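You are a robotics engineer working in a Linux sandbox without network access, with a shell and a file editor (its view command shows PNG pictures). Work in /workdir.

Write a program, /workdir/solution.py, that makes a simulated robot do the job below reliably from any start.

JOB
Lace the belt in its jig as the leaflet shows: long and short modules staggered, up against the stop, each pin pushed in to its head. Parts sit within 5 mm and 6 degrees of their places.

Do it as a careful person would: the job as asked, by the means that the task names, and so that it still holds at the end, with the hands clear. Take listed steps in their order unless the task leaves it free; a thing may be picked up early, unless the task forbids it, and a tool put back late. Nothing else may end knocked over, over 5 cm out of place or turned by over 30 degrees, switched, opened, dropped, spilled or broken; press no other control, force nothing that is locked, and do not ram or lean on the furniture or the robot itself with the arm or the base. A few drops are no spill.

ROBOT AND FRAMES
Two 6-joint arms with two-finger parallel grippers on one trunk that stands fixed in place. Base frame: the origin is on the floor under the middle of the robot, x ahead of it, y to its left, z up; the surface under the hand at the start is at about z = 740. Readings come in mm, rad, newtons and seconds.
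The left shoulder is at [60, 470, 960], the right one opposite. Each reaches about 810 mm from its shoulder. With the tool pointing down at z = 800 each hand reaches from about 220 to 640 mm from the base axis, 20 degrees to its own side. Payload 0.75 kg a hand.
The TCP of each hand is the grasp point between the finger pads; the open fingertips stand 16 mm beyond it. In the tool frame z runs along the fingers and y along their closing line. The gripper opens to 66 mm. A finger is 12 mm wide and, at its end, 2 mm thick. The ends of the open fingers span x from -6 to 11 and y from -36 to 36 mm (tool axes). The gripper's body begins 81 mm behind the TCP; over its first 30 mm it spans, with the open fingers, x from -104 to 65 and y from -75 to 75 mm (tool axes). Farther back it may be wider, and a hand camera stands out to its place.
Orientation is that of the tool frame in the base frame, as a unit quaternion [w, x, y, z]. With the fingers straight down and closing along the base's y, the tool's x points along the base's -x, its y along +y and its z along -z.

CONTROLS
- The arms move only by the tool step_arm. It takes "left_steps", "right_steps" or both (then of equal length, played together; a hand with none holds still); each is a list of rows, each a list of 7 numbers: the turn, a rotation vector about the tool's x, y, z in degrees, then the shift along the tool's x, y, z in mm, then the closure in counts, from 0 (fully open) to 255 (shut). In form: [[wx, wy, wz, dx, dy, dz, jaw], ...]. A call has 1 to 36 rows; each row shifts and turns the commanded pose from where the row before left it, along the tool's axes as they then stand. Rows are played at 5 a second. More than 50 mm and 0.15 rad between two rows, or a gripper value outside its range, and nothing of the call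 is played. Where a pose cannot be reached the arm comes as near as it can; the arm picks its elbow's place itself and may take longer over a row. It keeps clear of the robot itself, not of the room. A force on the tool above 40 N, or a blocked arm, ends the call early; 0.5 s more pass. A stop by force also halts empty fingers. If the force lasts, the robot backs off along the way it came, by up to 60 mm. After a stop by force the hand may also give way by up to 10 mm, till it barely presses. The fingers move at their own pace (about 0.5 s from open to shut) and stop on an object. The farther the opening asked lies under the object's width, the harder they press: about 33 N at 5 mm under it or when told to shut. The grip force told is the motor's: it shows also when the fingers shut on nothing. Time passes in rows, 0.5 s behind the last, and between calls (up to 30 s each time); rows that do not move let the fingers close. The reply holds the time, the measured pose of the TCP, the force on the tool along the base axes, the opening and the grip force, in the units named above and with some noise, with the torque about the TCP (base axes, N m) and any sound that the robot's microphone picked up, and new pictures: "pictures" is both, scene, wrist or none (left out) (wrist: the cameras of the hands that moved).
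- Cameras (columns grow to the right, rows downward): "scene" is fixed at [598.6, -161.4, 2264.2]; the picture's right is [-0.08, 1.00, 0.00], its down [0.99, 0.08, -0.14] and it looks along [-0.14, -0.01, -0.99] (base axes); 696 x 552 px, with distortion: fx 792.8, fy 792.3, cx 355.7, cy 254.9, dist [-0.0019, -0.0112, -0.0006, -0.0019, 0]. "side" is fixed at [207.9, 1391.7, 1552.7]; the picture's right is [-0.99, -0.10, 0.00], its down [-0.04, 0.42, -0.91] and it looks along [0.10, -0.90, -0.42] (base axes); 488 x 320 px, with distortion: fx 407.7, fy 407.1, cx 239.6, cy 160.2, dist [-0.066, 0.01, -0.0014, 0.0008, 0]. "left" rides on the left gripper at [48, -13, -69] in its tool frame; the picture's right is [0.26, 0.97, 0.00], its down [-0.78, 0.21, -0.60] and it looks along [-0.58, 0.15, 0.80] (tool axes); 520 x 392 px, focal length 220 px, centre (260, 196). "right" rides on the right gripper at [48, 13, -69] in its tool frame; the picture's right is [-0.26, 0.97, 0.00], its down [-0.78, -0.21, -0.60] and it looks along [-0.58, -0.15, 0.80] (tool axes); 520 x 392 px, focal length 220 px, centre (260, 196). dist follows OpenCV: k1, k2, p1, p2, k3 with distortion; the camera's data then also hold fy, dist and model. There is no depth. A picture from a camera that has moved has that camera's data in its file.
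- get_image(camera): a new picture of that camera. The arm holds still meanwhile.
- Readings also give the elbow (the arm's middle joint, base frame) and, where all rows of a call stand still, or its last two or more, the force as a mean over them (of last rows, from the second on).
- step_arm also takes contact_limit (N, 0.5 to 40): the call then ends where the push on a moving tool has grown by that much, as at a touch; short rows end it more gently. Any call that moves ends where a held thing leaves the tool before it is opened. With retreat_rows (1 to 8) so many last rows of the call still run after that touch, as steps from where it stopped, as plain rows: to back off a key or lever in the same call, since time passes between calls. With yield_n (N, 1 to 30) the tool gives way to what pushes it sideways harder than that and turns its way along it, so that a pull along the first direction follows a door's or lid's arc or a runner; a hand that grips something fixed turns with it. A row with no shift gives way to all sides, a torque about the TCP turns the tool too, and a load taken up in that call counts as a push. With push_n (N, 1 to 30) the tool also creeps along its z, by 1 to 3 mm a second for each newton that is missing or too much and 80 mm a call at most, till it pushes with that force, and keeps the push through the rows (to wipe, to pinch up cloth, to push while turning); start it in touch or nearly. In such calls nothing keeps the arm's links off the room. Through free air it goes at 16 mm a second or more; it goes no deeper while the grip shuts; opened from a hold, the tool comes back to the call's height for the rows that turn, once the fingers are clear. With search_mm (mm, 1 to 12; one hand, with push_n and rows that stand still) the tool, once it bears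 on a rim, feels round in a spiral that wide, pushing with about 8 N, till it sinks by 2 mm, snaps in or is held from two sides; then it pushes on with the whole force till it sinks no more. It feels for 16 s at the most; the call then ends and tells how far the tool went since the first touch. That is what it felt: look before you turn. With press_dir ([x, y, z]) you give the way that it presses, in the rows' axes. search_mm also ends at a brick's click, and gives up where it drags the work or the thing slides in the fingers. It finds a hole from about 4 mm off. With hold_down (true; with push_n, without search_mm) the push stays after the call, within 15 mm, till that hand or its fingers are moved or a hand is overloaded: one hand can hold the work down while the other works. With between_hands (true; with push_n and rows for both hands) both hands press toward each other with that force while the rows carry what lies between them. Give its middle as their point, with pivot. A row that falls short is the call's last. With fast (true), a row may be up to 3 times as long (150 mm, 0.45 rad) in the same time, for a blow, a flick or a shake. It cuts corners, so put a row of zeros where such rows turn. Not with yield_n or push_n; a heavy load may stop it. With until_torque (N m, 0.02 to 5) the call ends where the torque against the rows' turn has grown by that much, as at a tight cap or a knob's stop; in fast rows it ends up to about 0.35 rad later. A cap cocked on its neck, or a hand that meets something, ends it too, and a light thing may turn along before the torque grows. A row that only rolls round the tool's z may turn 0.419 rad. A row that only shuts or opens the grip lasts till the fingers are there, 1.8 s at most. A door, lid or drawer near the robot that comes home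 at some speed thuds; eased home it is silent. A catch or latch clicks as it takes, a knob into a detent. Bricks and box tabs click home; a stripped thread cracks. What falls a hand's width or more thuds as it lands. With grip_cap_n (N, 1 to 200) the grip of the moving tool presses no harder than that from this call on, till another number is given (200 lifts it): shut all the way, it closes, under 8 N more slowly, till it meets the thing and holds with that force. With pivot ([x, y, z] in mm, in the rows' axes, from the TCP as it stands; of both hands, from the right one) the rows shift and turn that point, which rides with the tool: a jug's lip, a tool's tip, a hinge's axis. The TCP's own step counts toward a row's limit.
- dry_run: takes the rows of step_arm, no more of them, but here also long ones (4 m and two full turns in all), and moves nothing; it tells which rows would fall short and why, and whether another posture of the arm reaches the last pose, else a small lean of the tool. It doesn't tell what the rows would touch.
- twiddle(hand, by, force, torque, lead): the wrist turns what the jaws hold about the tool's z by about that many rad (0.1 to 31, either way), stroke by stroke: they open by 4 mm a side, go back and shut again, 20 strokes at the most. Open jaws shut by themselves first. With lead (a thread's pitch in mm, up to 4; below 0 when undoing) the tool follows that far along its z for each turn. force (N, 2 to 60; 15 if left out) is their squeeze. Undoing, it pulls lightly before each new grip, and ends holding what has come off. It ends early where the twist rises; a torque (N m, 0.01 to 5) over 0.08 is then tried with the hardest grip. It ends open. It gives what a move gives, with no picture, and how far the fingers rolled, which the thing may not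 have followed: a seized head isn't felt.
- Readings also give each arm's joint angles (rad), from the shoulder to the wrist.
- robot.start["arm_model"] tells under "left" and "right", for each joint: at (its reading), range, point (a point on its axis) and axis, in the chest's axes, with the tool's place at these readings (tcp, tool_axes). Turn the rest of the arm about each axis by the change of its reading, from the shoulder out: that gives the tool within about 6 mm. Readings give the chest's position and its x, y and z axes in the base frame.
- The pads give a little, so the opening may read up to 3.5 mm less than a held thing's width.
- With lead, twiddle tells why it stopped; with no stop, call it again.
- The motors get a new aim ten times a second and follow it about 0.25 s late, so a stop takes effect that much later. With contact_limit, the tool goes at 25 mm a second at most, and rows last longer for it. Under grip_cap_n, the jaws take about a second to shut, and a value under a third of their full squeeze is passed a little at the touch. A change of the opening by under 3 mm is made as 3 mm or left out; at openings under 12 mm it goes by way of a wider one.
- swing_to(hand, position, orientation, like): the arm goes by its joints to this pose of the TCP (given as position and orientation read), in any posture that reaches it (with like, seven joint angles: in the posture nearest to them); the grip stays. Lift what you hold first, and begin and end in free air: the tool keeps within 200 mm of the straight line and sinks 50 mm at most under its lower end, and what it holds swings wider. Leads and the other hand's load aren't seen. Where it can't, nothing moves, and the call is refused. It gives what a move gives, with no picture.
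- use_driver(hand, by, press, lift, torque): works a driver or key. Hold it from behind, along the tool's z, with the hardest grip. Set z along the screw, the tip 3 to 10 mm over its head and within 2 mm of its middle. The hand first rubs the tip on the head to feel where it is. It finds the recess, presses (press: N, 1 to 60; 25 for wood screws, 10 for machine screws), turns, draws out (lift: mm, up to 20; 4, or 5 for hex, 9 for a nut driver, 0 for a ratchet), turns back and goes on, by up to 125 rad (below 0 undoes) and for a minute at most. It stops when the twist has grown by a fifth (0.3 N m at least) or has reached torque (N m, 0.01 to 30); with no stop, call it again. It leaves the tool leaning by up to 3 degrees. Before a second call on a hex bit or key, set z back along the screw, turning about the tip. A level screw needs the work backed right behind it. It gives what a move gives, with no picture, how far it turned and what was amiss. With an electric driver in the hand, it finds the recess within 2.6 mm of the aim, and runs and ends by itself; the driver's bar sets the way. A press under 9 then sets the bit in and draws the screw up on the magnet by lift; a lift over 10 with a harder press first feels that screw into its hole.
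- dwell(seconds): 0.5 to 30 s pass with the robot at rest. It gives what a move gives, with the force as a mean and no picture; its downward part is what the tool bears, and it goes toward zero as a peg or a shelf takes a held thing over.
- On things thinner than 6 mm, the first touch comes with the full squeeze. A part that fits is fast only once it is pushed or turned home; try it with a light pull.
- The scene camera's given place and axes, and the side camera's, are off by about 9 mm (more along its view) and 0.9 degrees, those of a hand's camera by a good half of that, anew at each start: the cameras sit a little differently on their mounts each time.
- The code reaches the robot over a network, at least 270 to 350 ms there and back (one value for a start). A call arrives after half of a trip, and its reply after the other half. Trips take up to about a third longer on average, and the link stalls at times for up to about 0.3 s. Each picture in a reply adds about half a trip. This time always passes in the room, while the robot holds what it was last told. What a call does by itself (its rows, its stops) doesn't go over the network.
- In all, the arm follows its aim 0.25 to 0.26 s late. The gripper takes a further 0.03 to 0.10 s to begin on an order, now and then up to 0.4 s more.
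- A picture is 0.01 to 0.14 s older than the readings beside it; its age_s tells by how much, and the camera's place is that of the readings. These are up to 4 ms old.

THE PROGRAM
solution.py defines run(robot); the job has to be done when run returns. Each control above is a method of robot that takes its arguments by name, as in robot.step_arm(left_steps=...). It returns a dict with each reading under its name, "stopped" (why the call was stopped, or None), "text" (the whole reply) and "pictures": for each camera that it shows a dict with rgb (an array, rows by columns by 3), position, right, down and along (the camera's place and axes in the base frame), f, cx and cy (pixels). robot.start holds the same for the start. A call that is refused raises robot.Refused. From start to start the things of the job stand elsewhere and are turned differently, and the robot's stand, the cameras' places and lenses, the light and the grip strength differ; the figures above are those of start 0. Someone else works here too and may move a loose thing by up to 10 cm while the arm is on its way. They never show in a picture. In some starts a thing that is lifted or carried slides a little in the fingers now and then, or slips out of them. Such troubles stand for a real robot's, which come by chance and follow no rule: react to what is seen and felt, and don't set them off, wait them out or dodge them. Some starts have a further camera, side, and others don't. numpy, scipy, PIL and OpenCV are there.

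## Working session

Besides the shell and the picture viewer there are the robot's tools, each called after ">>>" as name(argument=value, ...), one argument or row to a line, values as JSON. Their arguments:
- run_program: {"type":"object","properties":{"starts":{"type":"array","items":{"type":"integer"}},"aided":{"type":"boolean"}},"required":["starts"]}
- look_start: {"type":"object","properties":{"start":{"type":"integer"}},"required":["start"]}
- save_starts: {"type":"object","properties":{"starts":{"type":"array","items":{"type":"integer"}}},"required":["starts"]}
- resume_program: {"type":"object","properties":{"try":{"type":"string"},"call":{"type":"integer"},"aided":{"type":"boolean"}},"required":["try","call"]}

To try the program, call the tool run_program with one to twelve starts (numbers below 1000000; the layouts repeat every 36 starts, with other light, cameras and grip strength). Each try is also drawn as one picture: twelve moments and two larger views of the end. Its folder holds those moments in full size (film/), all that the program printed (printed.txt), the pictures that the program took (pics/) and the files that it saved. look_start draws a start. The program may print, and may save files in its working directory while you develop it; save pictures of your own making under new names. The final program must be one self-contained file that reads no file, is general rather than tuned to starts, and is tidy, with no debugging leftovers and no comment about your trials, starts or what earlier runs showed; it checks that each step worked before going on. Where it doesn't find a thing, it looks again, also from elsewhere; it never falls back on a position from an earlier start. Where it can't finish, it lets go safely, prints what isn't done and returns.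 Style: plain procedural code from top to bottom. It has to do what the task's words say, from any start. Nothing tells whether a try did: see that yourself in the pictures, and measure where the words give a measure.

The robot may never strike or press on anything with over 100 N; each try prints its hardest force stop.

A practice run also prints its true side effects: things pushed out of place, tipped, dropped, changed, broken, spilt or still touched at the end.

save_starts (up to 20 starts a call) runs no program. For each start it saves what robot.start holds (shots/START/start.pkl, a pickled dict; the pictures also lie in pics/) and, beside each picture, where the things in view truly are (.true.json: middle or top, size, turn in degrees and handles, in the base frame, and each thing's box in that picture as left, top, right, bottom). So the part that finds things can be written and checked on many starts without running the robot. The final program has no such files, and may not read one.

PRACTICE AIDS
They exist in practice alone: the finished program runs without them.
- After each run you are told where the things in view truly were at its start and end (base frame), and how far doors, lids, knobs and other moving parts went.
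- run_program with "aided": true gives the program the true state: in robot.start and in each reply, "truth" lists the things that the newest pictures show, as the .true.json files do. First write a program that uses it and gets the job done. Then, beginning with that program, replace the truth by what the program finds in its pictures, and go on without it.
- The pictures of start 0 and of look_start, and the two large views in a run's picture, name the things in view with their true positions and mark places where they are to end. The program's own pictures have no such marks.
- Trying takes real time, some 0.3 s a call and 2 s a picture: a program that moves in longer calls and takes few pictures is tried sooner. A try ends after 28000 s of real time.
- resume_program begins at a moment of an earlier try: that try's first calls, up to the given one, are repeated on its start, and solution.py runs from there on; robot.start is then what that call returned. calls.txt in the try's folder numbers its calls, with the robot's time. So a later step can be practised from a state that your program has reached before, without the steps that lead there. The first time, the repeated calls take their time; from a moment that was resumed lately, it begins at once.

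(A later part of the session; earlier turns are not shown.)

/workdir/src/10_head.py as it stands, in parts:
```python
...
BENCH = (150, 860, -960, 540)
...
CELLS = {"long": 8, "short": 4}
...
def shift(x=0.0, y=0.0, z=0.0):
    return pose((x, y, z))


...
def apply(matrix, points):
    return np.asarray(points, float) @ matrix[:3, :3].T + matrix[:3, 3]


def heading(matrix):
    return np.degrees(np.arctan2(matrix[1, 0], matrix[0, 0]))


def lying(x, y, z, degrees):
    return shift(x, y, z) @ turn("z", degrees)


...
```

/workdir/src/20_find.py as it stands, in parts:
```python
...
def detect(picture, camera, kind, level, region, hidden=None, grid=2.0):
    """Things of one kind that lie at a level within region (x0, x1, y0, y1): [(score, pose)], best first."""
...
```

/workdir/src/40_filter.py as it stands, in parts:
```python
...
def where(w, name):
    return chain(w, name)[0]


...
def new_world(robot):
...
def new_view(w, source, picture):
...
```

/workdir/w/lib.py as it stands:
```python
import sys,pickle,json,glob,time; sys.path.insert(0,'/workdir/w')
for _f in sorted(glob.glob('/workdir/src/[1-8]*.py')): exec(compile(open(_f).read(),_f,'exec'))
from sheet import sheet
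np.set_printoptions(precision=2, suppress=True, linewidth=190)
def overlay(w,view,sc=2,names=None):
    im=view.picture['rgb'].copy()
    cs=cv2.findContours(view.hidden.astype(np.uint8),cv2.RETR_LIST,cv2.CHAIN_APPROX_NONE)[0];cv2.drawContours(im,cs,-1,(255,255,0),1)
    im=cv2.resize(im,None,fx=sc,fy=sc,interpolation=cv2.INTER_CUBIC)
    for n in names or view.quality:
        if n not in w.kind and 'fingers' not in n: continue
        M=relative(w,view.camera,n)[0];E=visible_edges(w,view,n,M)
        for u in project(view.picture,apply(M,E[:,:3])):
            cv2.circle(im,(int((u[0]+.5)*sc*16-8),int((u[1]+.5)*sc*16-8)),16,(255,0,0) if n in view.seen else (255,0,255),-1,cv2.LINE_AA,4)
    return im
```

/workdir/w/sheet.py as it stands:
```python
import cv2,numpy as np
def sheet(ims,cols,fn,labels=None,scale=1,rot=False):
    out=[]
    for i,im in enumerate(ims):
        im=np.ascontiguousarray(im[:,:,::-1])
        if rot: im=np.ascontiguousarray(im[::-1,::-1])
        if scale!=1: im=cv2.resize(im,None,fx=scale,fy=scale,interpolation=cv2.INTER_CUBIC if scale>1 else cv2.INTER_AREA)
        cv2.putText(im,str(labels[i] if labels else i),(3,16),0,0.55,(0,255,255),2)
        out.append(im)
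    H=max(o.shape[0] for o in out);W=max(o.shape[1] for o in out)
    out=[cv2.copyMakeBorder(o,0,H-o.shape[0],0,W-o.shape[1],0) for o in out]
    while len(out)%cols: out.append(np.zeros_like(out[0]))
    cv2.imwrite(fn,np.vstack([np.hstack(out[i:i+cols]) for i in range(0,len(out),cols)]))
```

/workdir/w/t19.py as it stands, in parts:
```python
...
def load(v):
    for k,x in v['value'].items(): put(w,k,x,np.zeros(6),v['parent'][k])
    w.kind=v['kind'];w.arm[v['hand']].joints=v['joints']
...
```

```bash
cd /workdir && cat w/t15.py; echo ------; cat w/t16.py; python - <<'E'
import json
d=json.load(open('shots/3/pics/000_scene.true.json')); print(str(d)[:700])
E
```

```text
exec(open('/workdir/w/lib.py').read())
J=pickle.load(open('w/jigs.pkl','rb'))
for s in range(int(sys.argv[1]),36,2):
    t0=time.time()
    st=pickle.load(open(f'shots/{s}/start.pkl','rb'));w=new_world(SimpleNamespace(start=st))
    if s not in J: print(s,'no jig');continue
    put(w,'jig',lying(*J[s][0],758,-90),np.zeros(6));w.kind['jig']='jig'
    v=new_view(w,'scene',st['pictures']['scene']);find_leaflet(w,v)
    for i,t in enumerate(json.load(open(f'shots/{s}/pics/000_scene.true.json'))['things']):
        k={'long':'long','short':'short','hinge':'pin'}.get(t['name'].split()[0])
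        if k: put(w,f'{k} {i}',lying(*t['centre'][:2],758.8 if k=='pin' else 740,t['yaw']),np.zeros(6));w.kind[f'{k} {i}']=k
    tilts=[];j6=[]
    for r in range(5):
        for sd in(0,1):
            try:
                t=tilt_for(w,r,sd);k,p=slot(r,sd);j6.append(joints_for(w,'right',where(w,'jig')@p@knuckle_grip(k,CELLS[k]//2,t))[5])
            except Trouble: t=-1
            tilts.append(t)
    out=''
    for n,k in w.kind.items():
        if k in CELLS:
            g=knuckle_grip(k,CELLS[k]//2,24)
            if any(can_work_at(w,'right',where(w,n)@turn('z',h)@g,70,.06) for h in(0,180)): out+='d'
            else:
                ways=[(hand,tilt) for hand,half,cell,tilt in product(HANDS,(0,180),range(0,CELLS[k],2),(0,12,22,30,35,-12)) if can_work_at(w,hand,where(w,n)@turn('z',half)@knuckle_grip(k,cell,tilt),70,.05)]
                out+='r' if len(ways)>4 else f'[{len(ways)} {where(w,n)[:2,3]} {heading(where(w,n)):.0f}]'
    pins=''.join('y' if can_work_at(w,'right',where(w,n)@pin_grip(30),70,.05) else 'N' for n in loose(w,'pin'))
    q=[joints_for(w,'right',where(w,'jig')@shift(150+76-d,-45-38*h,7)@pin_grip(30)) for h in range(4) for d in(-15,40)]+[joints_for(w,'right',where(w,'jig')@shift(150+d,-45-38*h,7)@turn('z',90)@pinch(10,(0,-5,-8))) for h in range(4) for d in(125,4)]
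    print(s,J[s][0].round(),tilts,'j6',np.abs(j6).max().round(2),out,pins,'ins',sum(x is None for x in q),np.min([x[4] for x in q if x is not None]).round(2),flush=True)
------
exec(open('/workdir/w/lib.py').read())
for s in range(36):
    for t in json.load(open(f'shots/{s}/pics/000_scene.true.json'))['things']:
        k=t['name'].split()[0]
        if k not in CELLS: continue
        P=lying(*t['centre'][:2],740,t['yaw']);o=[]
        for tilt,yaws in((30,[0]),(35,[0]),(35,[-12,12]),(35,[-20,20])):
            o.append(min(norm((P@turn('z',half)@shift(knuckle_x(k,c),-19.5)@turn('z',y)@pinch(tilt,(0,0,6))@shift(z=-200))[:3,3]-(60,sy,960)) for half in(0,180) for c in range(0,CELLS[k],2) for y in yaws for sy in(-470,470)))
        if o[0]>585: print(s,k,t['centre'][:2],t['yaw'],np.round(o))
{'time_s': 0.0, 'things': [{'name': 'long belt module', 'centre': [260.0, 236.0, 747.0], 'size': [99.0, 52.0, 14.0], 'yaw': -98.0, 'tilt': 0, 'foot_top_z': [740.0, 754.0], 'box': [160, 284, 218, 315]}, {'name': 'short belt module', 'centre': [304.0, 121.0, 747.0], 'size': [49.0, 52.0, 14.0], 'yaw': -76.0, 'tilt': 0, 'foot_top_z': [740.0, 754.0], 'box': [236, 257, 266, 290]}, {'name': 'long belt module', 'centre': [268.0, 3.0, 747.0], 'size': [99.0, 52.0, 14.0], 'yaw': -58.0, 'tilt': 0, 'foot_top_z': [740.0, 754.0], 'box': [289, 264, 341, 317]}, {'name': 'short belt module', 'centre': [433.0, 239.0, 747.0], 'size': [49.0, 52.0, 14.0], 'yaw': -141.0, 'tilt': 0, 'foot_top_z': [740.0, 754.0], 'b
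```

```bash
cd /workdir && python w/t16.py; python - <<'E'
import pickle,numpy as np
st=pickle.load(open('shots/0/start.pkl','rb'));m=st['arm_model']['right']
for k in m: print(k,np.round(m[k],3).tolist())
print([pickle.load(open(f'shots/{s}/start.pkl','rb'))['chest position'] for s in (1,2,3,4,5)])
E
grep -n "look 1[0-9][0-9] .* 2R\|2R\[-1.9  1.4  2.7" runs/018_start0/printed.txt | cut -c1-60; sed -n '/== lay (3, 0)/,/== lay (3, 1)/p' runs/018_start0/printed.txt | cut -c1-190
```

```text
0 short [588.0, -22.0] -98.0 [609. 597. 581. 570.]
3 short [621.0, 63.0] 3.0 [615. 608. 587. 575.]
9 short [641.0, 168.0] -2.0 [605. 602. 577. 562.]
14 long [648.0, 61.0] 29.0 [588. 575. 565. 562.]
17 short [607.0, -109.0] 19.0 [618. 617. 592. 575.]
19 short [666.0, 129.0] -59.0 [624. 620. 596. 582.]
19 short [605.0, 47.0] 107.0 [608. 602. 580. 567.]
21 short [607.0, -68.0] 15.0 [625. 623. 598. 582.]
25 short [557.0, -8.0] 9.0 [588. 577. 561. 553.]
26 short [573.0, 0.0] -84.0 [593. 583. 567. 559.]
29 short [684.0, -158.0] 34.0 [687. 689. 663. 646.]
31 short [632.0, 118.0] 152.0 [670. 673. 647. 630.]
32 short [577.0, -98.0] 40.0 [635. 624. 611. 594.]
33 short [647.0, 89.0] -57.0 [640. 637. 612. 597.]
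34 long [559.0, -56.0] 50.0 [593. 578. 580. 565.]
at [1.042, 0.147, 0.0, 1.3, -0.0, 1.716, 1.037]
range [[-3.054, 3.054], [-1.815, 1.222], [0.0, 0.0], [0.035, 3.107], [-3.054, 3.054], [-1.833, 2.199], [-3.054, 3.054]]
point [[60.0, -470.0, -48.0], [60.0, -470.0, 0.0], [60.0, -470.0, 0.0], [111.8, -381.3, 288.1], [211.9, -209.9, 312.9], [261.9, -124.2, 325.2], [260.8, -126.2, 220.5]]
axis [[0.0, 0.0, 1.0], [-0.864, 0.504, 0.0], [0.0, 0.0, 0.0], [-0.864, 0.504, 0.0], [0.5, 0.857, 0.124], [-0.864, 0.504, -0.0], [-0.01, -0.019, -1.0]]
72:   belt 0L[-1.3  0.3 -0. ] 0R[-1.9  0.2 -0. ] 1L[-1.3  0.
== lay (3, 0) call 307 t=0 cpu=5
  take left short 1 [ 417.9  134.3  740. ] -148
  look 101 c313 l take short 1 at [ 418.   134.2  740. ] -148.4 o=19.5 | s1=100 l5=100
  look 102 c315 l take short 1 at [ 418.1  134.1  740. ] -148.4 o=19.5 | s1=99 l5=100 s2=98
  look 103 c317 l take short 1 at [ 418.   134.1  740. ] -148.5 o=19.5 | s1=100 l5=100 s2=100
  look 104 c322 l take short 1 in jig [-339.1 -114.2   27.9   -1.2    1.2  -57. ] hand [21.1 -6.2 23.6] o=10.4 | s1=86 l5=100 s2=96
  look 105 c324 l bring_near short 1 in jig [-262.5 -171.2    2.7    0.7   -0.5  -89.3] hand [21.  -6.2 23.6] o=10.4 | s1=88
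  look 106 c328 l bring_near short 1 at [ 360.2   60.5  740. ] 178.9 o=19.5 | s1=98 jig=93
  take right short 1 [ 360.2   60.5  740. ] -1
  look 107 c335 r take short 1 at [ 360.6   62.   740. ] -1.0 o=20.0 | s1=98 jig=100
  look 108 c337 r take short 1 at [ 360.6   62.1  740. ] -1.0 o=20.0 | s1=98
  look 109 c339 r take short 1 at [ 360.7   62.2  740. ] -1.0 o=20.0 | s1=96
  look 110 c343 r take short 1 in jig [-264.7 -170.6   24.3    0.8    0.3   89.9] hand [21.2 -6.  23.7] o=10.4 | s1=88
  look 111 c346 r still_held short 1 in jig [  28.7 -172.7   29.3   -0.5    0.6    0.1] hand [21.1 -6.1 23.5] o=10.4 | s1=96 jig=100
  look 112 c348 r still_held short 1 in jig [  27.  -162.8    3.4   -0.4   -0.2   -0.2] hand [21.1 -6.1 23.5] o=10.4 | s1=100 jig=100
  look 113 c352 r still_held short 1 in jig [  24.6 -138.     0.5    0.    -0.2    0.2] hand [21.2 -6.1 23.4] o=10.4 | s1=100 l3=97
  look 114 c356 r lay_module short 1 at [ 388.9 -227.9  758. ] -90.9 o=19.5 | s1=100 jig=96 l3=100 s5=79
   belt 0L[-1.3  0.3 -0. ] 0R[-1.9  0.2 -0. ] 1L[-1.3  0.7 -0. ] 1R[-1.9  0.7 -0.1] 2L[-0.7  1.5 -0.1] 2R[-1.9  1.4  2.7] 3L[-0.6  2.  -0.1] pin 1[147.9 -44.    7. ] pin 2[148.8 -82.2   7. ]
== lay (3, 1) call 356 t=0 cpu=8Traceback (most recent call last):
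  File "<stdin>", line 3, in <module>
    return _wrapfunc(a, 'round', decimals=decimals, out=out)
    return _wrapit(obj, method, *args, **kwds)
    result = getattr(arr, method)(*args, **kwds)
numpy._core._exceptions._UFuncOutputCastingError: Cannot cast ufunc 'multiply' output from dtype('float64') to dtype('bool') with casting rule 'same_kind'
```

```bash
cd /workdir && cat > w/t30.py <<'E'
exec(open('/workdir/w/lib.py').read())
out={}
for s in range(36):
    st=pickle.load(open(f'shots/{s}/start.pkl','rb'));w=new_world(SimpleNamespace(start=st))
    v=new_view(w,'scene',st['pictures']['scene'])
    T=json.load(open(f'shots/{s}/pics/000_scene.true.json'))['things']
    f=detect(v.picture,where(w,'scene camera'),'jig',758,BENCH)
    mods=[t for t in T if t['name'].split()[0] in CELLS];d=[]
    for k in CELLS:
        for sc,p in detect(v.picture,where(w,'scene camera'),k,740,BENCH):
            e=min((np.array(t['centre'][:2])-p[:2,3] for t in mods),key=norm)
            if norm(e)<45: d.append(np.r_[p[:2,3],e])
    d=np.array(d);off=np.median(d[:,2:],0)
    if not f: print(s,'none');continue
    J=shift(*off)@f[0][1];pins=np.array([apply(inv(J),apply(lying(*t['centre'],t['yaw']),[(-76,0,0),(76,0,0)])) for t in T if 'hinge' in t['name']]).reshape(-1,3)
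    out[s]=(J[:2,3],f[0][0])
    print(s,J[:2,3].round(),round(heading(J),1),round(f[0][0],2),'pins x',pins[:,0].min().round() if len(pins) else None,'y',pins[:,1].min().round() if len(pins) else None,pins[:,1].max().round() if len(pins) else None,len(mods),flush=True)
pickle.dump(out,open('w/jigs2.pkl','wb'))
E
python w/t30.py
```

```text
0 [ 528. -201.] -90.0 0.94 pins x 376.0 y -239.0 -107.0 10
1 [ 531. -103.] -90.0 0.56 pins x 277.0 y -282.0 -106.0 10
2 none
3 [ 527. -102.] -90.0 0.51 pins x 337.0 y -151.0 -9.0 10
4 none
5 [ 527. -100.] -90.0 0.65 pins x 295.0 y -190.0 -28.0 10
6 [ 579. -248.] -90.0 0.68 pins x 249.0 y -171.0 1.0 10
7 [ 531. -101.] -90.0 0.57 pins x 339.0 y -235.0 -104.0 10
8 none
9 [526. -97.] -90.0 0.92 pins x 339.0 y -103.0 80.0 10
10 none
11 [ 586. -148.] -88.5 0.9 pins x 240.0 y -306.0 -128.0 10
12 none
13 [ 528. -152.] -90.0 0.8 pins x 291.0 y -193.0 -8.0 10
14 [ 578. -198.] -90.0 0.67 pins x 304.0 y -265.0 -99.0 10
15 [ 532. -102.] -90.0 0.59 pins x 353.0 y -199.0 -68.0 10
16 [ 531. -199.] -90.0 0.94 pins x 357.0 y -136.0 9.0 10
17 [ 526. -201.] -90.0 0.61 pins x 354.0 y -146.0 17.0 10
18 none
19 [530. -96.] -90.0 0.81 pins x 372.0 y -202.0 -24.0 10
20 none
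21 none
22 [ 584. -146.] -88.5 0.61 pins x 328.0 y -90.0 71.0 10
23 [ 524. -249.] -90.0 0.56 pins x 260.0 y -238.0 -117.0 10
24 none
25 [ 527. -149.] -90.0 0.54 pins x 322.0 y -175.0 -51.0 10
26 [ 524. -198.] -90.0 0.8 pins x 355.0 y -141.0 18.0 10
27 [ 531. -150.] -90.0 0.77 pins x 256.0 y -72.0 59.0 10
28 [520. -98.] -90.0 0.54 pins x 242.0 y -268.0 -101.0 10
29 [ 533. -304.] -90.0 0.62 pins x 300.0 y -195.0 -33.0 10
30 [ 527. -300.] -90.0 0.65 pins x 240.0 y -276.0 -126.0 10
31 [ 535. -102.] -90.0 0.51 pins x 261.0 y -283.0 -125.0 10
32 [ 528. -199.] -90.0 0.94 pins x 259.0 y -170.0 -37.0 10
33 [ 531. -100.] -90.0 0.93 pins x 367.0 y -160.0 25.0 10
34 none
35 none
```

```bash
cd /workdir && cat build.sh && wc -l src/* && cat src/10_head.py src/20_find.py src/30_edges.py
```

```text
#!/bin/bash
# usage: build.sh final | build.sh 'DEV.stop=...; ...'
cd /workdir
if [ "$1" = final ]; then cat src/[1-8]*.py > solution.py; else cat src/[1-9]*.py | python -c "import sys; print(sys.stdin.read().replace('#OPTIONS', sys.argv[1]))" "$1" > solution.py; fi
python -m py_compile solution.py && wc -l solution.py
  102 src/10_head.py
  113 src/20_find.py
  166 src/30_edges.py
  228 src/40_filter.py
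  138 src/50_search.py
  161 src/60_move.py
  164 src/70_handle.py
  265 src/80_job.py
  141 src/90_dev.py
 1478 total
"""Lace a modular belt in its jig: five staggered rows against the stop, joined by four pins.

A Kalman filter fed with edges from the hand cameras keeps the places of all parts together with
the errors of the arms and cameras. Modules are pinched by one knuckle and slid into the row
before; pins are threaded in from the open side and pushed home with the shut fingers.
Lengths are in mm; poses are 4x4 matrices in the base frame.
"""
from itertools import product
from types import SimpleNamespace

import cv2
import numpy as np
from numpy.linalg import inv, norm
from scipy.ndimage import map_coordinates
from scipy.spatial.transform import Rotation

TABLE = 740.0
BENCH = (150, 860, -960, 540)
HANDS = ("left", "right")
JOINTS = [0, 1, 3, 4, 5, 6]
ARM_LENGTH, HAND_LENGTH, ELBOW_OFFSET, FULL_OPENING = 606.0, 200.0, 0.196, 66.0

# Module frame: x along the hinges, y toward the stop, origin under the middle.
CELLS = {"long": 8, "short": 4}
CELL, KNUCKLE, BODY, HINGE, RADIUS, THICK = 12.5, 11.5, 11.4, 19.0, 7.0, 14.0
ROWS, PITCH, BELT_WIDTH = 5, 38.0, 150.0
# Jig frame: origin on the plate in the corner of rail and stop, x along the stop, y into the stop.
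JIG_WIDTH, JIG_LENGTH, JIG_HEIGHT, FENCE_WIDTH, FENCE_HEIGHT, BEVEL = 150.0, 263.5, 18.0, 12.0, 12.0, 0.25
# Pin frame: x from the point to the head, origin in the middle.
PIN_HALF, PIN_RADIUS, PIN_CONE, HEAD_RADIUS, HEAD_THICK, PIN_REST = 76.0, 3.0, 5.0, 5.0, 4.0, 18.8
# The fingers end at z = 16 of the tool frame; their tips span x = -3.1 to 6.7.
TIP_Z, TIP_BACK, TIP_FRONT = 16.0, -3.1, 6.7
PINCH_OPENING, CARRY_HEIGHT, PIN_TILT, PIN_REACH = 20.0, 46.0, 30.0, 50.0

# Per joint, in rad: the sag under the arm's weight and the dead band to either side of it (each with
# its growth per metre of reach), the scatter of where a move ends, and the error that changes with posture.
SAG = np.array([(0, -0.002, -0.010, 0, 0, 0), (0, -0.035, 0, 0, 0, 0)])
DEAD_BAND = np.array([(0.0052, 0.0023, 0.0068, 0.002, 0.0013, 0.0042), (0, 0.0185, 0, 0, 0, 0)])
SCATTER = np.array([0.002, 0.0015, 0.0022, 0.003, 0.003, 0.0035])
BEND_SPREAD = np.array([0.002, 0.003, 0.003, 0.005, 0.005, 0.005])

CHANNELS = ("module", "fence", "plate", "pin", "fingers")
EDGE_NOISE, GLOW_SPREAD, GOOD_FIT = 0.35, 0.2, 0.5
TABLE_COLOUR = np.array([170.0, 130.0, 100.0], np.float32)


class Trouble(Exception):
    """A step did not work and cannot be mended where it failed."""


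# ---------------------------------------------------------------- poses

def pose(position=(0, 0, 0), rotation=np.eye(3)):
    matrix = np.eye(4)
    matrix[:3, :3], matrix[:3, 3] = rotation, position
    return matrix


def shift(x=0.0, y=0.0, z=0.0):
    return pose((x, y, z))


def turn(axis, degrees):
    return pose(rotation=Rotation.from_euler(axis, degrees, degrees=True).as_matrix())


def from_twist(twist):
    return pose(twist[:3], cv2.Rodrigues(np.array(twist[3:], float))[0])


def to_twist(matrix):
    return np.r_[matrix[:3, 3], Rotation.from_matrix(matrix[:3, :3]).as_rotvec()]


def adjoint(matrix):
    """Carries twists from a frame into the frame in which it is given."""
    result = np.kron(np.eye(2), matrix[:3, :3])
    result[:3, 3:] = np.cross(matrix[:3, 3], matrix[:3, :3].T).T
    return result


def amounts(x, y, z, about_x, about_y, about_z):
    """A twist from three lengths and three angles in degrees."""
    return np.r_[x, y, z, np.radians([about_x, about_y, about_z])]


def apply(matrix, points):
    return np.asarray(points, float) @ matrix[:3, :3].T + matrix[:3, 3]


def heading(matrix):
    return np.degrees(np.arctan2(matrix[1, 0], matrix[0, 0]))


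def lying(x, y, z, degrees):
    return shift(x, y, z) @ turn("z", degrees)


def wrap(degrees, period=360.0):
    return (degrees + period / 2) % period - period / 2


# ---------------------------------------------------------------- finding things in a picture

def stated_camera(picture):
    axes = np.array([picture["right"], picture["down"], picture["along"]]).T
    return pose(picture["position"], Rotation.from_matrix(axes).as_matrix())


def project(picture, points):
    """Pixels of points that are given in the camera's frame."""
    flat = points[..., :2] / np.maximum(points[..., 2:], 1.0)
    if picture.get("dist") is not None:
        k1, k2, p1, p2, k3 = picture["dist"]
        x, y = flat[..., 0], flat[..., 1]
        r2 = np.minimum(x * x + y * y, 2.0)
        gain = 1 + r2 * (k1 + r2 * (k2 + r2 * k3))
        flat = np.stack([x * gain + 2 * p1 * x * y + p2 * (r2 + 2 * x * x),
                         y * gain + 2 * p2 * x * y + p1 * (r2 + 2 * y * y)], -1)
    return flat * [picture["f"], picture.get("fy", picture["f"])] + [picture["cx"] - 0.5, picture["cy"] - 0.5]


def balanced(rgb):
    """The picture with exposure and colour cast taken out, by the wood of the table."""
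    image = cv2.GaussianBlur(rgb.astype(np.float32), (0, 0), 0.7)
    pixels = image[::3, ::3].reshape(-1, 3)
    red, green, blue = pixels.T
    wood = pixels[(red > 1.1 * green) & (red < 1.7 * green) & (green > 1.06 * blue) & (red > 45)]
    if len(wood) < 200:
        return image
    wood = wood[wood[:, 0] >= np.percentile(wood[:, 0], 35)]
    return image * (TABLE_COLOUR / np.median(wood, axis=0))


def contrast(image, channel):
    """A mix of colours in which such things are brighter than their surroundings."""
    weights = {"module": (-0.4, 0, 1), "fence": (-1, 1, 0), "plate": (-1, 0, 1), "pin": (-1, 0, 1), "fingers": (-1, 0, 0)}
    return image @ np.array(weights[channel], np.float32)


def outline(kind):
    """Rectangles (x0, x1, y0, y1) that make up a thing from above, and the height of that outline."""
    if kind == "jig":
        return [(-FENCE_WIDTH, 0, -JIG_LENGTH, 0), (-FENCE_WIDTH, JIG_WIDTH, 0, FENCE_WIDTH)], FENCE_HEIGHT - 2
    if kind == "pin":
        return [(2 - PIN_HALF, PIN_HALF, -PIN_RADIUS, PIN_RADIUS),
                (PIN_HALF - HEAD_THICK, PIN_HALF, -HEAD_RADIUS, HEAD_RADIUS)], 0.0
    half = (CELLS[kind] * CELL - 1) / 2
    boxes = [(-half, half, -BODY, BODY)]
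    for cell in range(CELLS[kind]):
        x, side = knuckle_x(kind, cell), 1 if cell % 2 else -1
        boxes.append((x - KNUCKLE / 2, x + KNUCKLE / 2, 0, side * (HINGE + RADIUS - 1)))
    return boxes, THICK


def knuckle_x(kind, cell):
    """Middle of a knuckle; even cells point away from the stop, odd ones toward it."""
    return (cell + 0.5 - CELLS[kind] / 2) * CELL


def stencil(kind, degrees, grid):
    """The turned outline as an image (rows along x), centred on the thing's origin."""
    corners = [apply(turn("z", degrees), [(a, c, 0), (b, c, 0), (b, d, 0), (a, d, 0)])[:, 1::-1]
               for a, b, c, d in outline(kind)[0]]
    half = int((np.abs(corners).max() + 10) / grid)
    size = 2 * half + 1
    image = np.zeros((4 * size, 4 * size), np.uint8)
    for corner in corners:
        cv2.fillConvexPoly(image, np.round((corner / grid + half) * 4 + 1.5).astype(np.int32), 255)
    return cv2.resize(image, (size, size), interpolation=cv2.INTER_AREA).astype(np.float32) / 255


def detect(picture, camera, kind, level, region, hidden=None, grid=2.0):
    """Things of one kind that lie at a level within region (x0, x1, y0, y1): [(score, pose)], best first."""
    xs, ys = np.arange(region[0], region[1], grid), np.arange(region[2], region[3], grid)
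    plane = np.stack([*np.meshgrid(xs, ys, indexing="ij"), np.full((len(xs), len(ys)), level + outline(kind)[1])], -1)
    points = apply(inv(camera), plane)
    pixels = project(picture, points).astype(np.float32)
    view = cv2.remap(balanced(picture["rgb"]), pixels, None, cv2.INTER_LINEAR)
    clear = np.ones(picture["rgb"].shape[:2], np.float32) if hidden is None else (~hidden).astype(np.float32)
    clear = cv2.remap(clear, pixels, None, cv2.INTER_NEAREST) * (points[..., 2] > 20).astype(np.float32)
    value = contrast(view, {"jig": "fence", "pin": "pin"}.get(kind, "module"))
    low, high = {"jig": (10, 60), "pin": (15, 90), "long": (35, 130), "short": (30, 90)}[kind]
    value = np.clip((value - low) / (high - low), 0, 1) * clear
    angles = {"jig": np.arange(-135, -44, 1.5), "pin": np.arange(-180, 180, 2.5)}.get(kind, np.arange(-180, 0, 5.0))
    best, best_angle = np.zeros_like(value), np.zeros_like(value)
    for angle in angles:
        shape = stencil(kind, angle, grid)
        window = cv2.dilate((shape > 0.3).astype(np.float32), np.ones((int(14 / grid) | 1,) * 2, np.uint8))

        def total(image, weight):
            return cv2.filter2D(image, -1, weight, borderType=cv2.BORDER_CONSTANT)

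        count, inside = total(clear, window) + 1e-3, total(clear, shape)
        plain, square = total(value, window), total(value * value, window)
        spread = np.maximum(square - plain * plain / count, 0) + 0.006 * window.sum()
        model = np.maximum(total(clear, shape * shape) - inside * inside / count, 0) + 1.0
        score = (total(value, shape) - plain * inside / count) / np.sqrt(spread * model)
        score *= np.clip(inside / shape.sum(), 0, 1) ** 0.4
        best_angle[score > best] = angle
        best = np.maximum(best, score)
    found = []
    while best.max() > 0.5 and len(found) < 12:
        i, j = np.unravel_index(best.argmax(), best.shape)
        place, score = lying(xs[i], ys[j], level, best_angle[i, j]), best[i, j]
        near = np.abs(apply(inv(place), plane)[..., :2])
        best[(near < {"jig": (999, 999), "pin": (110, 12), "long": (80, 34), "short": (36, 34)}[kind]).all(-1)] = 0
        if kind in CELLS:
            body = (near < (CELLS[kind] * CELL / 2 - 5, 8)).all(-1) & (clear > 0)
            if not body.any() or (np.median(view[body][:, 1]) > 168) != (kind == "long"):
                continue
        found.append((float(score), place))
    return found


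# ---------------------------------------------------------------- edges of things

def stretch(start, end, outward, count, channel, margin=0.1):
    """Samples of a straight edge; each row is point, direction, outward side and picture channel."""
    start, way = np.array(start, float), np.subtract(end, start)
    points = start + np.linspace(margin, 1 - margin, count)[:, None] * way
    return np.hstack([points, np.tile(np.r_[way / norm(way), outward, CHANNELS.index(channel)], (count, 1))])


def module_edges(kind, eye):
    half, edges = (CELLS[kind] * CELL - 1) / 2, []
    for cell in range(CELLS[kind]):
        x, side = knuckle_x(kind, cell), 1 if cell % 2 else -1
        gap = (max(-half, x - CELL + KNUCKLE / 2), min(half, x + CELL - KNUCKLE / 2))
        edges.append(stretch((gap[0], -side * BODY, THICK), (gap[1], -side * BODY, THICK), (0, -side, 0), 5, "module"))
        toward = (side * eye[1] - HINGE, eye[2] - RADIUS)
        grazing = np.arctan2(toward[1], toward[0]) - np.arccos(min(RADIUS / norm(toward), 1.0))
        rim = [(side * (HINGE + RADIUS * np.cos(a)), RADIUS + RADIUS * np.sin(a))
               for a in (np.pi / 2, max(grazing, 0.0) / 2 + np.pi / 5, grazing)]
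        for flank in (-1, 1):
            at = x + flank * KNUCKLE / 2
            edges.append(stretch((at, side * BODY, THICK), (at, *rim[0]), (flank, 0, 0), 4, "module", 0.18))
            if grazing < 0.9:
                edges.append(stretch((at, *rim[0]), (at, *rim[1]), (flank, 0, 0), 2, "module", 0.2))
        if grazing > -0.3:
            outward = (0, side * np.cos(grazing), np.sin(grazing))
            edges.append(stretch((x - KNUCKLE / 2, *rim[2]), (x + KNUCKLE / 2, *rim[2]), outward, 5, "module"))
    for end in (-1, 1):
        edges.append(stretch((end * half, -BODY, THICK), (end * half, BODY, THICK), (end, 0, 0), 8, "module"))
    return np.vstack(edges)


def jig_edges(eye):
    """The rim of the fence's top face, and the open sides of the plate as they stand out against the table."""
    inner, outer, right, near, edges = BEVEL, FENCE_WIDTH - BEVEL, JIG_WIDTH, -JIG_LENGTH, []
    rims = [((-inner, 0), (-inner, near), (1, 0), "fence"), ((-outer, outer), (-outer, near), (-1, 0), "fence"),
            ((0, inner), (right, inner), (0, -1), "fence"), ((-outer, outer), (right, outer), (0, 1), "fence"),
            ((right, 0), (right, outer), (1, 0), "fence"), ((-outer, near), (0, near), (0, -1), "fence"),
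            ((right, 0), (right, near), (1, 0), "plate"), ((0, near), (right, near), (0, -1), "plate")]
    for start, end, facing, channel in rims:
        foot = channel == "plate" and np.dot(facing, eye[:2] - start) > 0
        z = FENCE_HEIGHT if channel == "fence" else -JIG_HEIGHT * foot
        count = 4 + int(norm(np.subtract(end, start)) / 5)
        edges.append(stretch((*start, z), (*end, z), (0, 0, -1) if foot else (*facing, 0), count, channel, 0.4 / count))
    return np.vstack(edges)


def pin_edges(eye):
    away = np.hypot(eye[1], eye[2])
    toward, across = np.array([0, eye[1], eye[2]]) / away, np.array([0, -eye[2], eye[1]]) / away
    axis, edges = np.array([1.0, 0, 0]), []
    for side in (-1, 1):
        out = side * across + toward * PIN_RADIUS / away
        shoulder = (PIN_CONE - PIN_HALF) * axis + PIN_RADIUS * out
        neck, head = (PIN_HALF - 10) * axis + PIN_RADIUS * out, PIN_HALF * axis + HEAD_RADIUS * out
        edges += [stretch(shoulder, neck, out, 40, "pin", 0.015),
                  stretch(-PIN_HALF * axis + 0.4 * PIN_RADIUS * out, shoulder, out, 5, "pin", 0.2),
                  stretch(head - HEAD_THICK * axis, head, out, 3, "pin", 0.3)]
    for end, radius, angles in ((1, HEAD_RADIUS, np.linspace(-0.9, 0.9, 8)), (-1, 0.4 * PIN_RADIUS, (-0.3, 0, 0.3))):
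        facing = 1 if end * eye[0] < PIN_HALF else -1
        for angle in angles:
            spoke = facing * toward * np.cos(angle) + across * np.sin(angle)
            point = end * PIN_HALF * axis + radius * spoke
            edges.append(stretch(point, point + np.cross(axis, spoke), end * axis, 1, "pin", 0.0))
    return np.vstack(edges)


def finger_edges(opening):
    edges = []
    for side in (-1, 1):
        y = side * opening / 2
        edges += [stretch((TIP_BACK, y, TIP_Z), (-17.4, y + 4 * side, -24), (-0.3, -side, 0), 24, "fingers"),
                  stretch((TIP_BACK, y, TIP_Z), (TIP_FRONT, y, TIP_Z), (0, 0, 1), 8, "fingers", 0.15),
                  stretch((TIP_FRONT, y + 2.3 * side, TIP_Z), (11.8, y + 12.9 * side, -9), (1, 0.2 * side, 0.2), 20,
                          "fingers")]
    return np.vstack(edges)


def finger_mask(picture, mount, opening):
    """The pixels of a hand camera that its own fingers cover."""
    mask = np.zeros(picture["rgb"].shape[:2], np.uint8)
    blade = [(TIP_BACK, 0, TIP_Z), (TIP_FRONT, 0, TIP_Z), (TIP_FRONT, 2.3, TIP_Z),
             *product((-28, 22), (4, 34), (-52,))]
    root = [(14, 8, -24), (14, 32, -38), (14, 44, -50), *product((-40, 14), (4, 60), (-64, -78))]
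    for side, corners in product((-1, 1), (blade, root)):
        pixels = project(picture, apply(inv(mount), np.add(corners, (0, opening / 2, 0)) * (1, side, 1)))
        cv2.fillConvexPoly(mask, cv2.convexHull(np.round(pixels).astype(np.int32)), 1)
    return cv2.dilate(mask, np.ones((9, 9), np.uint8)) > 0


def covered(kind, points, eye):
    """Which of the points a module hides from the eye; all are given in the module's frame."""
    hidden = np.zeros(len(points), bool)
    for level in (THICK, RADIUS, 2.0):
        below = (points[:, 2] < level - 1.5) & (eye[2] > level)
        share = (level - points[:, 2]) / np.maximum(eye[2] - points[:, 2], 1.0)
        x, y = (points + share[:, None] * (eye - points))[:, :2].T
        for x0, x1, y0, y1 in outline(kind)[0]:
            hidden |= below & (x > x0 - 1) & (x < x1 + 1) & (y > min(y0, y1) - 1.5) & (y < max(y0, y1) + 1.5)
    return hidden


def linearise(picture, place, samples):
    """Pixels of edge samples, their outward normals, and how the pixels move with a twist of the thing."""
    points = apply(place, samples[:, :3])
    depth = np.maximum(points[:, 2:], 1.0)
    lens = place[None, :2, :3] - (points[:, :2] / depth)[:, :, None] * place[2, :3]
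    lens *= picture["f"] / depth[:, :, None]
    along, outward = (lens @ samples[:, 3:6, None])[..., 0], (lens @ samples[:, 6:9, None])[..., 0]
    normals = along[:, ::-1] * (-1, 1) / (norm(along, axis=1, keepdims=True) + 1e-9)
    normals *= np.sign((normals * outward).sum(1, keepdims=True))
    return project(picture, points), normals, np.concatenate([lens, np.cross(samples[:, None, :3], lens)], -1)


def nearest_edges(view, samples, pixels, normals, radius):
    """How far outward of each sample the picture turns darker, and whether it does so at all."""
    steps = np.arange(-radius - 1.5, radius + 1.6, 0.5)
    line = pixels[:, None] + steps[None, :, None] * normals[:, None]
    channel = np.broadcast_to(samples[:, 9:], line.shape[:2])
    values = map_coordinates(view.channels, [channel, line[..., 1], line[..., 0]], order=1, mode="nearest")
    fall = values[:, :-2] - values[:, 2:]
    before, middle, after, steps = fall[:, :-2], fall[:, 1:-1], fall[:, 2:], steps[2:-2]
    merit = middle * np.exp(-0.5 * (steps / (radius + 0.5)) ** 2) * (middle >= np.maximum(before, after))
    best = np.arange(len(pixels)), merit.argmax(1)
    curve = np.minimum(before[best] - 2 * middle[best] + after[best], -1e-6)
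    return steps[best[1]] + 0.25 * np.clip((before[best] - after[best]) / curve, -1, 1), merit[best] > 3.5


def likely_starts(view, samples, pixels, normals, motion, spread):
    """Draws from the prior under which the edges meet the picture best."""
    draws = np.random.default_rng(0).normal(size=(int(min(60 * spread ** 1.5, 4000)), 6)) * 1.3
    score = np.zeros(len(draws))
    for channel in np.unique(samples[:, 9]).astype(int):
        use = np.flatnonzero(samples[:, 9] == channel)[::2]
        blur = np.clip(spread / 5, 1.0, 4.0)
        down, right = np.gradient(cv2.GaussianBlur(view.channels[channel], (0, 0), blur) * blur)
        at = (pixels[use] + np.einsum("nij,kj->kni", motion[use], draws)).astype(np.float32)
        fall = -cv2.remap(right, at, None, cv2.INTER_LINEAR) * normals[use, 0]
        fall -= cv2.remap(down, at, None, cv2.INTER_LINEAR) * normals[use, 1]
        score += np.tanh(fall / 12).sum(1)
    return [np.zeros(6), *draws[np.argsort(-score)[:5]]]


def fit_edges(view, samples, mean, root, start, radius):
    """The pose near mean (prior: root times a unit normal) that lays the edges on those of the picture."""
    glow = 0.25 * (samples[0, 9] == CHANNELS.index("module"))
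    state = np.r_[start, 0.0]
    for radius in (radius, 0.6 * radius + 0.8, 0.3 * radius + 1.4, 2.0, 1.5):
        place = mean @ from_twist(root @ state[:6])
        pixels, normals, motion = linearise(view.picture, place, samples)
        offset, found = nearest_edges(view, samples, pixels, normals, radius)
        slopes = np.einsum("ni,nij->nj", normals, motion)
        jac = np.c_[slopes @ root, np.full(len(samples), GLOW_SPREAD)]
        goal = offset - glow + jac[:, :6] @ state[:6]
        for _ in range(3):
            weight = found / EDGE_NOISE ** 2 / (1 + ((goal - jac @ state) / max(0.4, radius / 4)) ** 2)
            state = np.linalg.solve(jac.T @ (jac * weight[:, None]) + np.eye(7), jac.T @ (weight * goal))
    slopes = np.c_[slopes, jac[:, 6]]
    information = slopes.T @ (slopes * weight[:, None]) + np.diag([0, 0, 0, 0, 0, 0, 1])
    pull = slopes.T @ (weight * (offset - glow))
    tie = information[:6, 6] / information[6, 6]
    return SimpleNamespace(place=place, quality=np.mean(found & (np.abs(goal - jac @ state) < 0.8)),
                           information=information[:6, :6] - np.outer(tie, information[6, :6]),
                           pull=pull[:6] - tie * pull[6], surprise=norm(state[:6]))
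```

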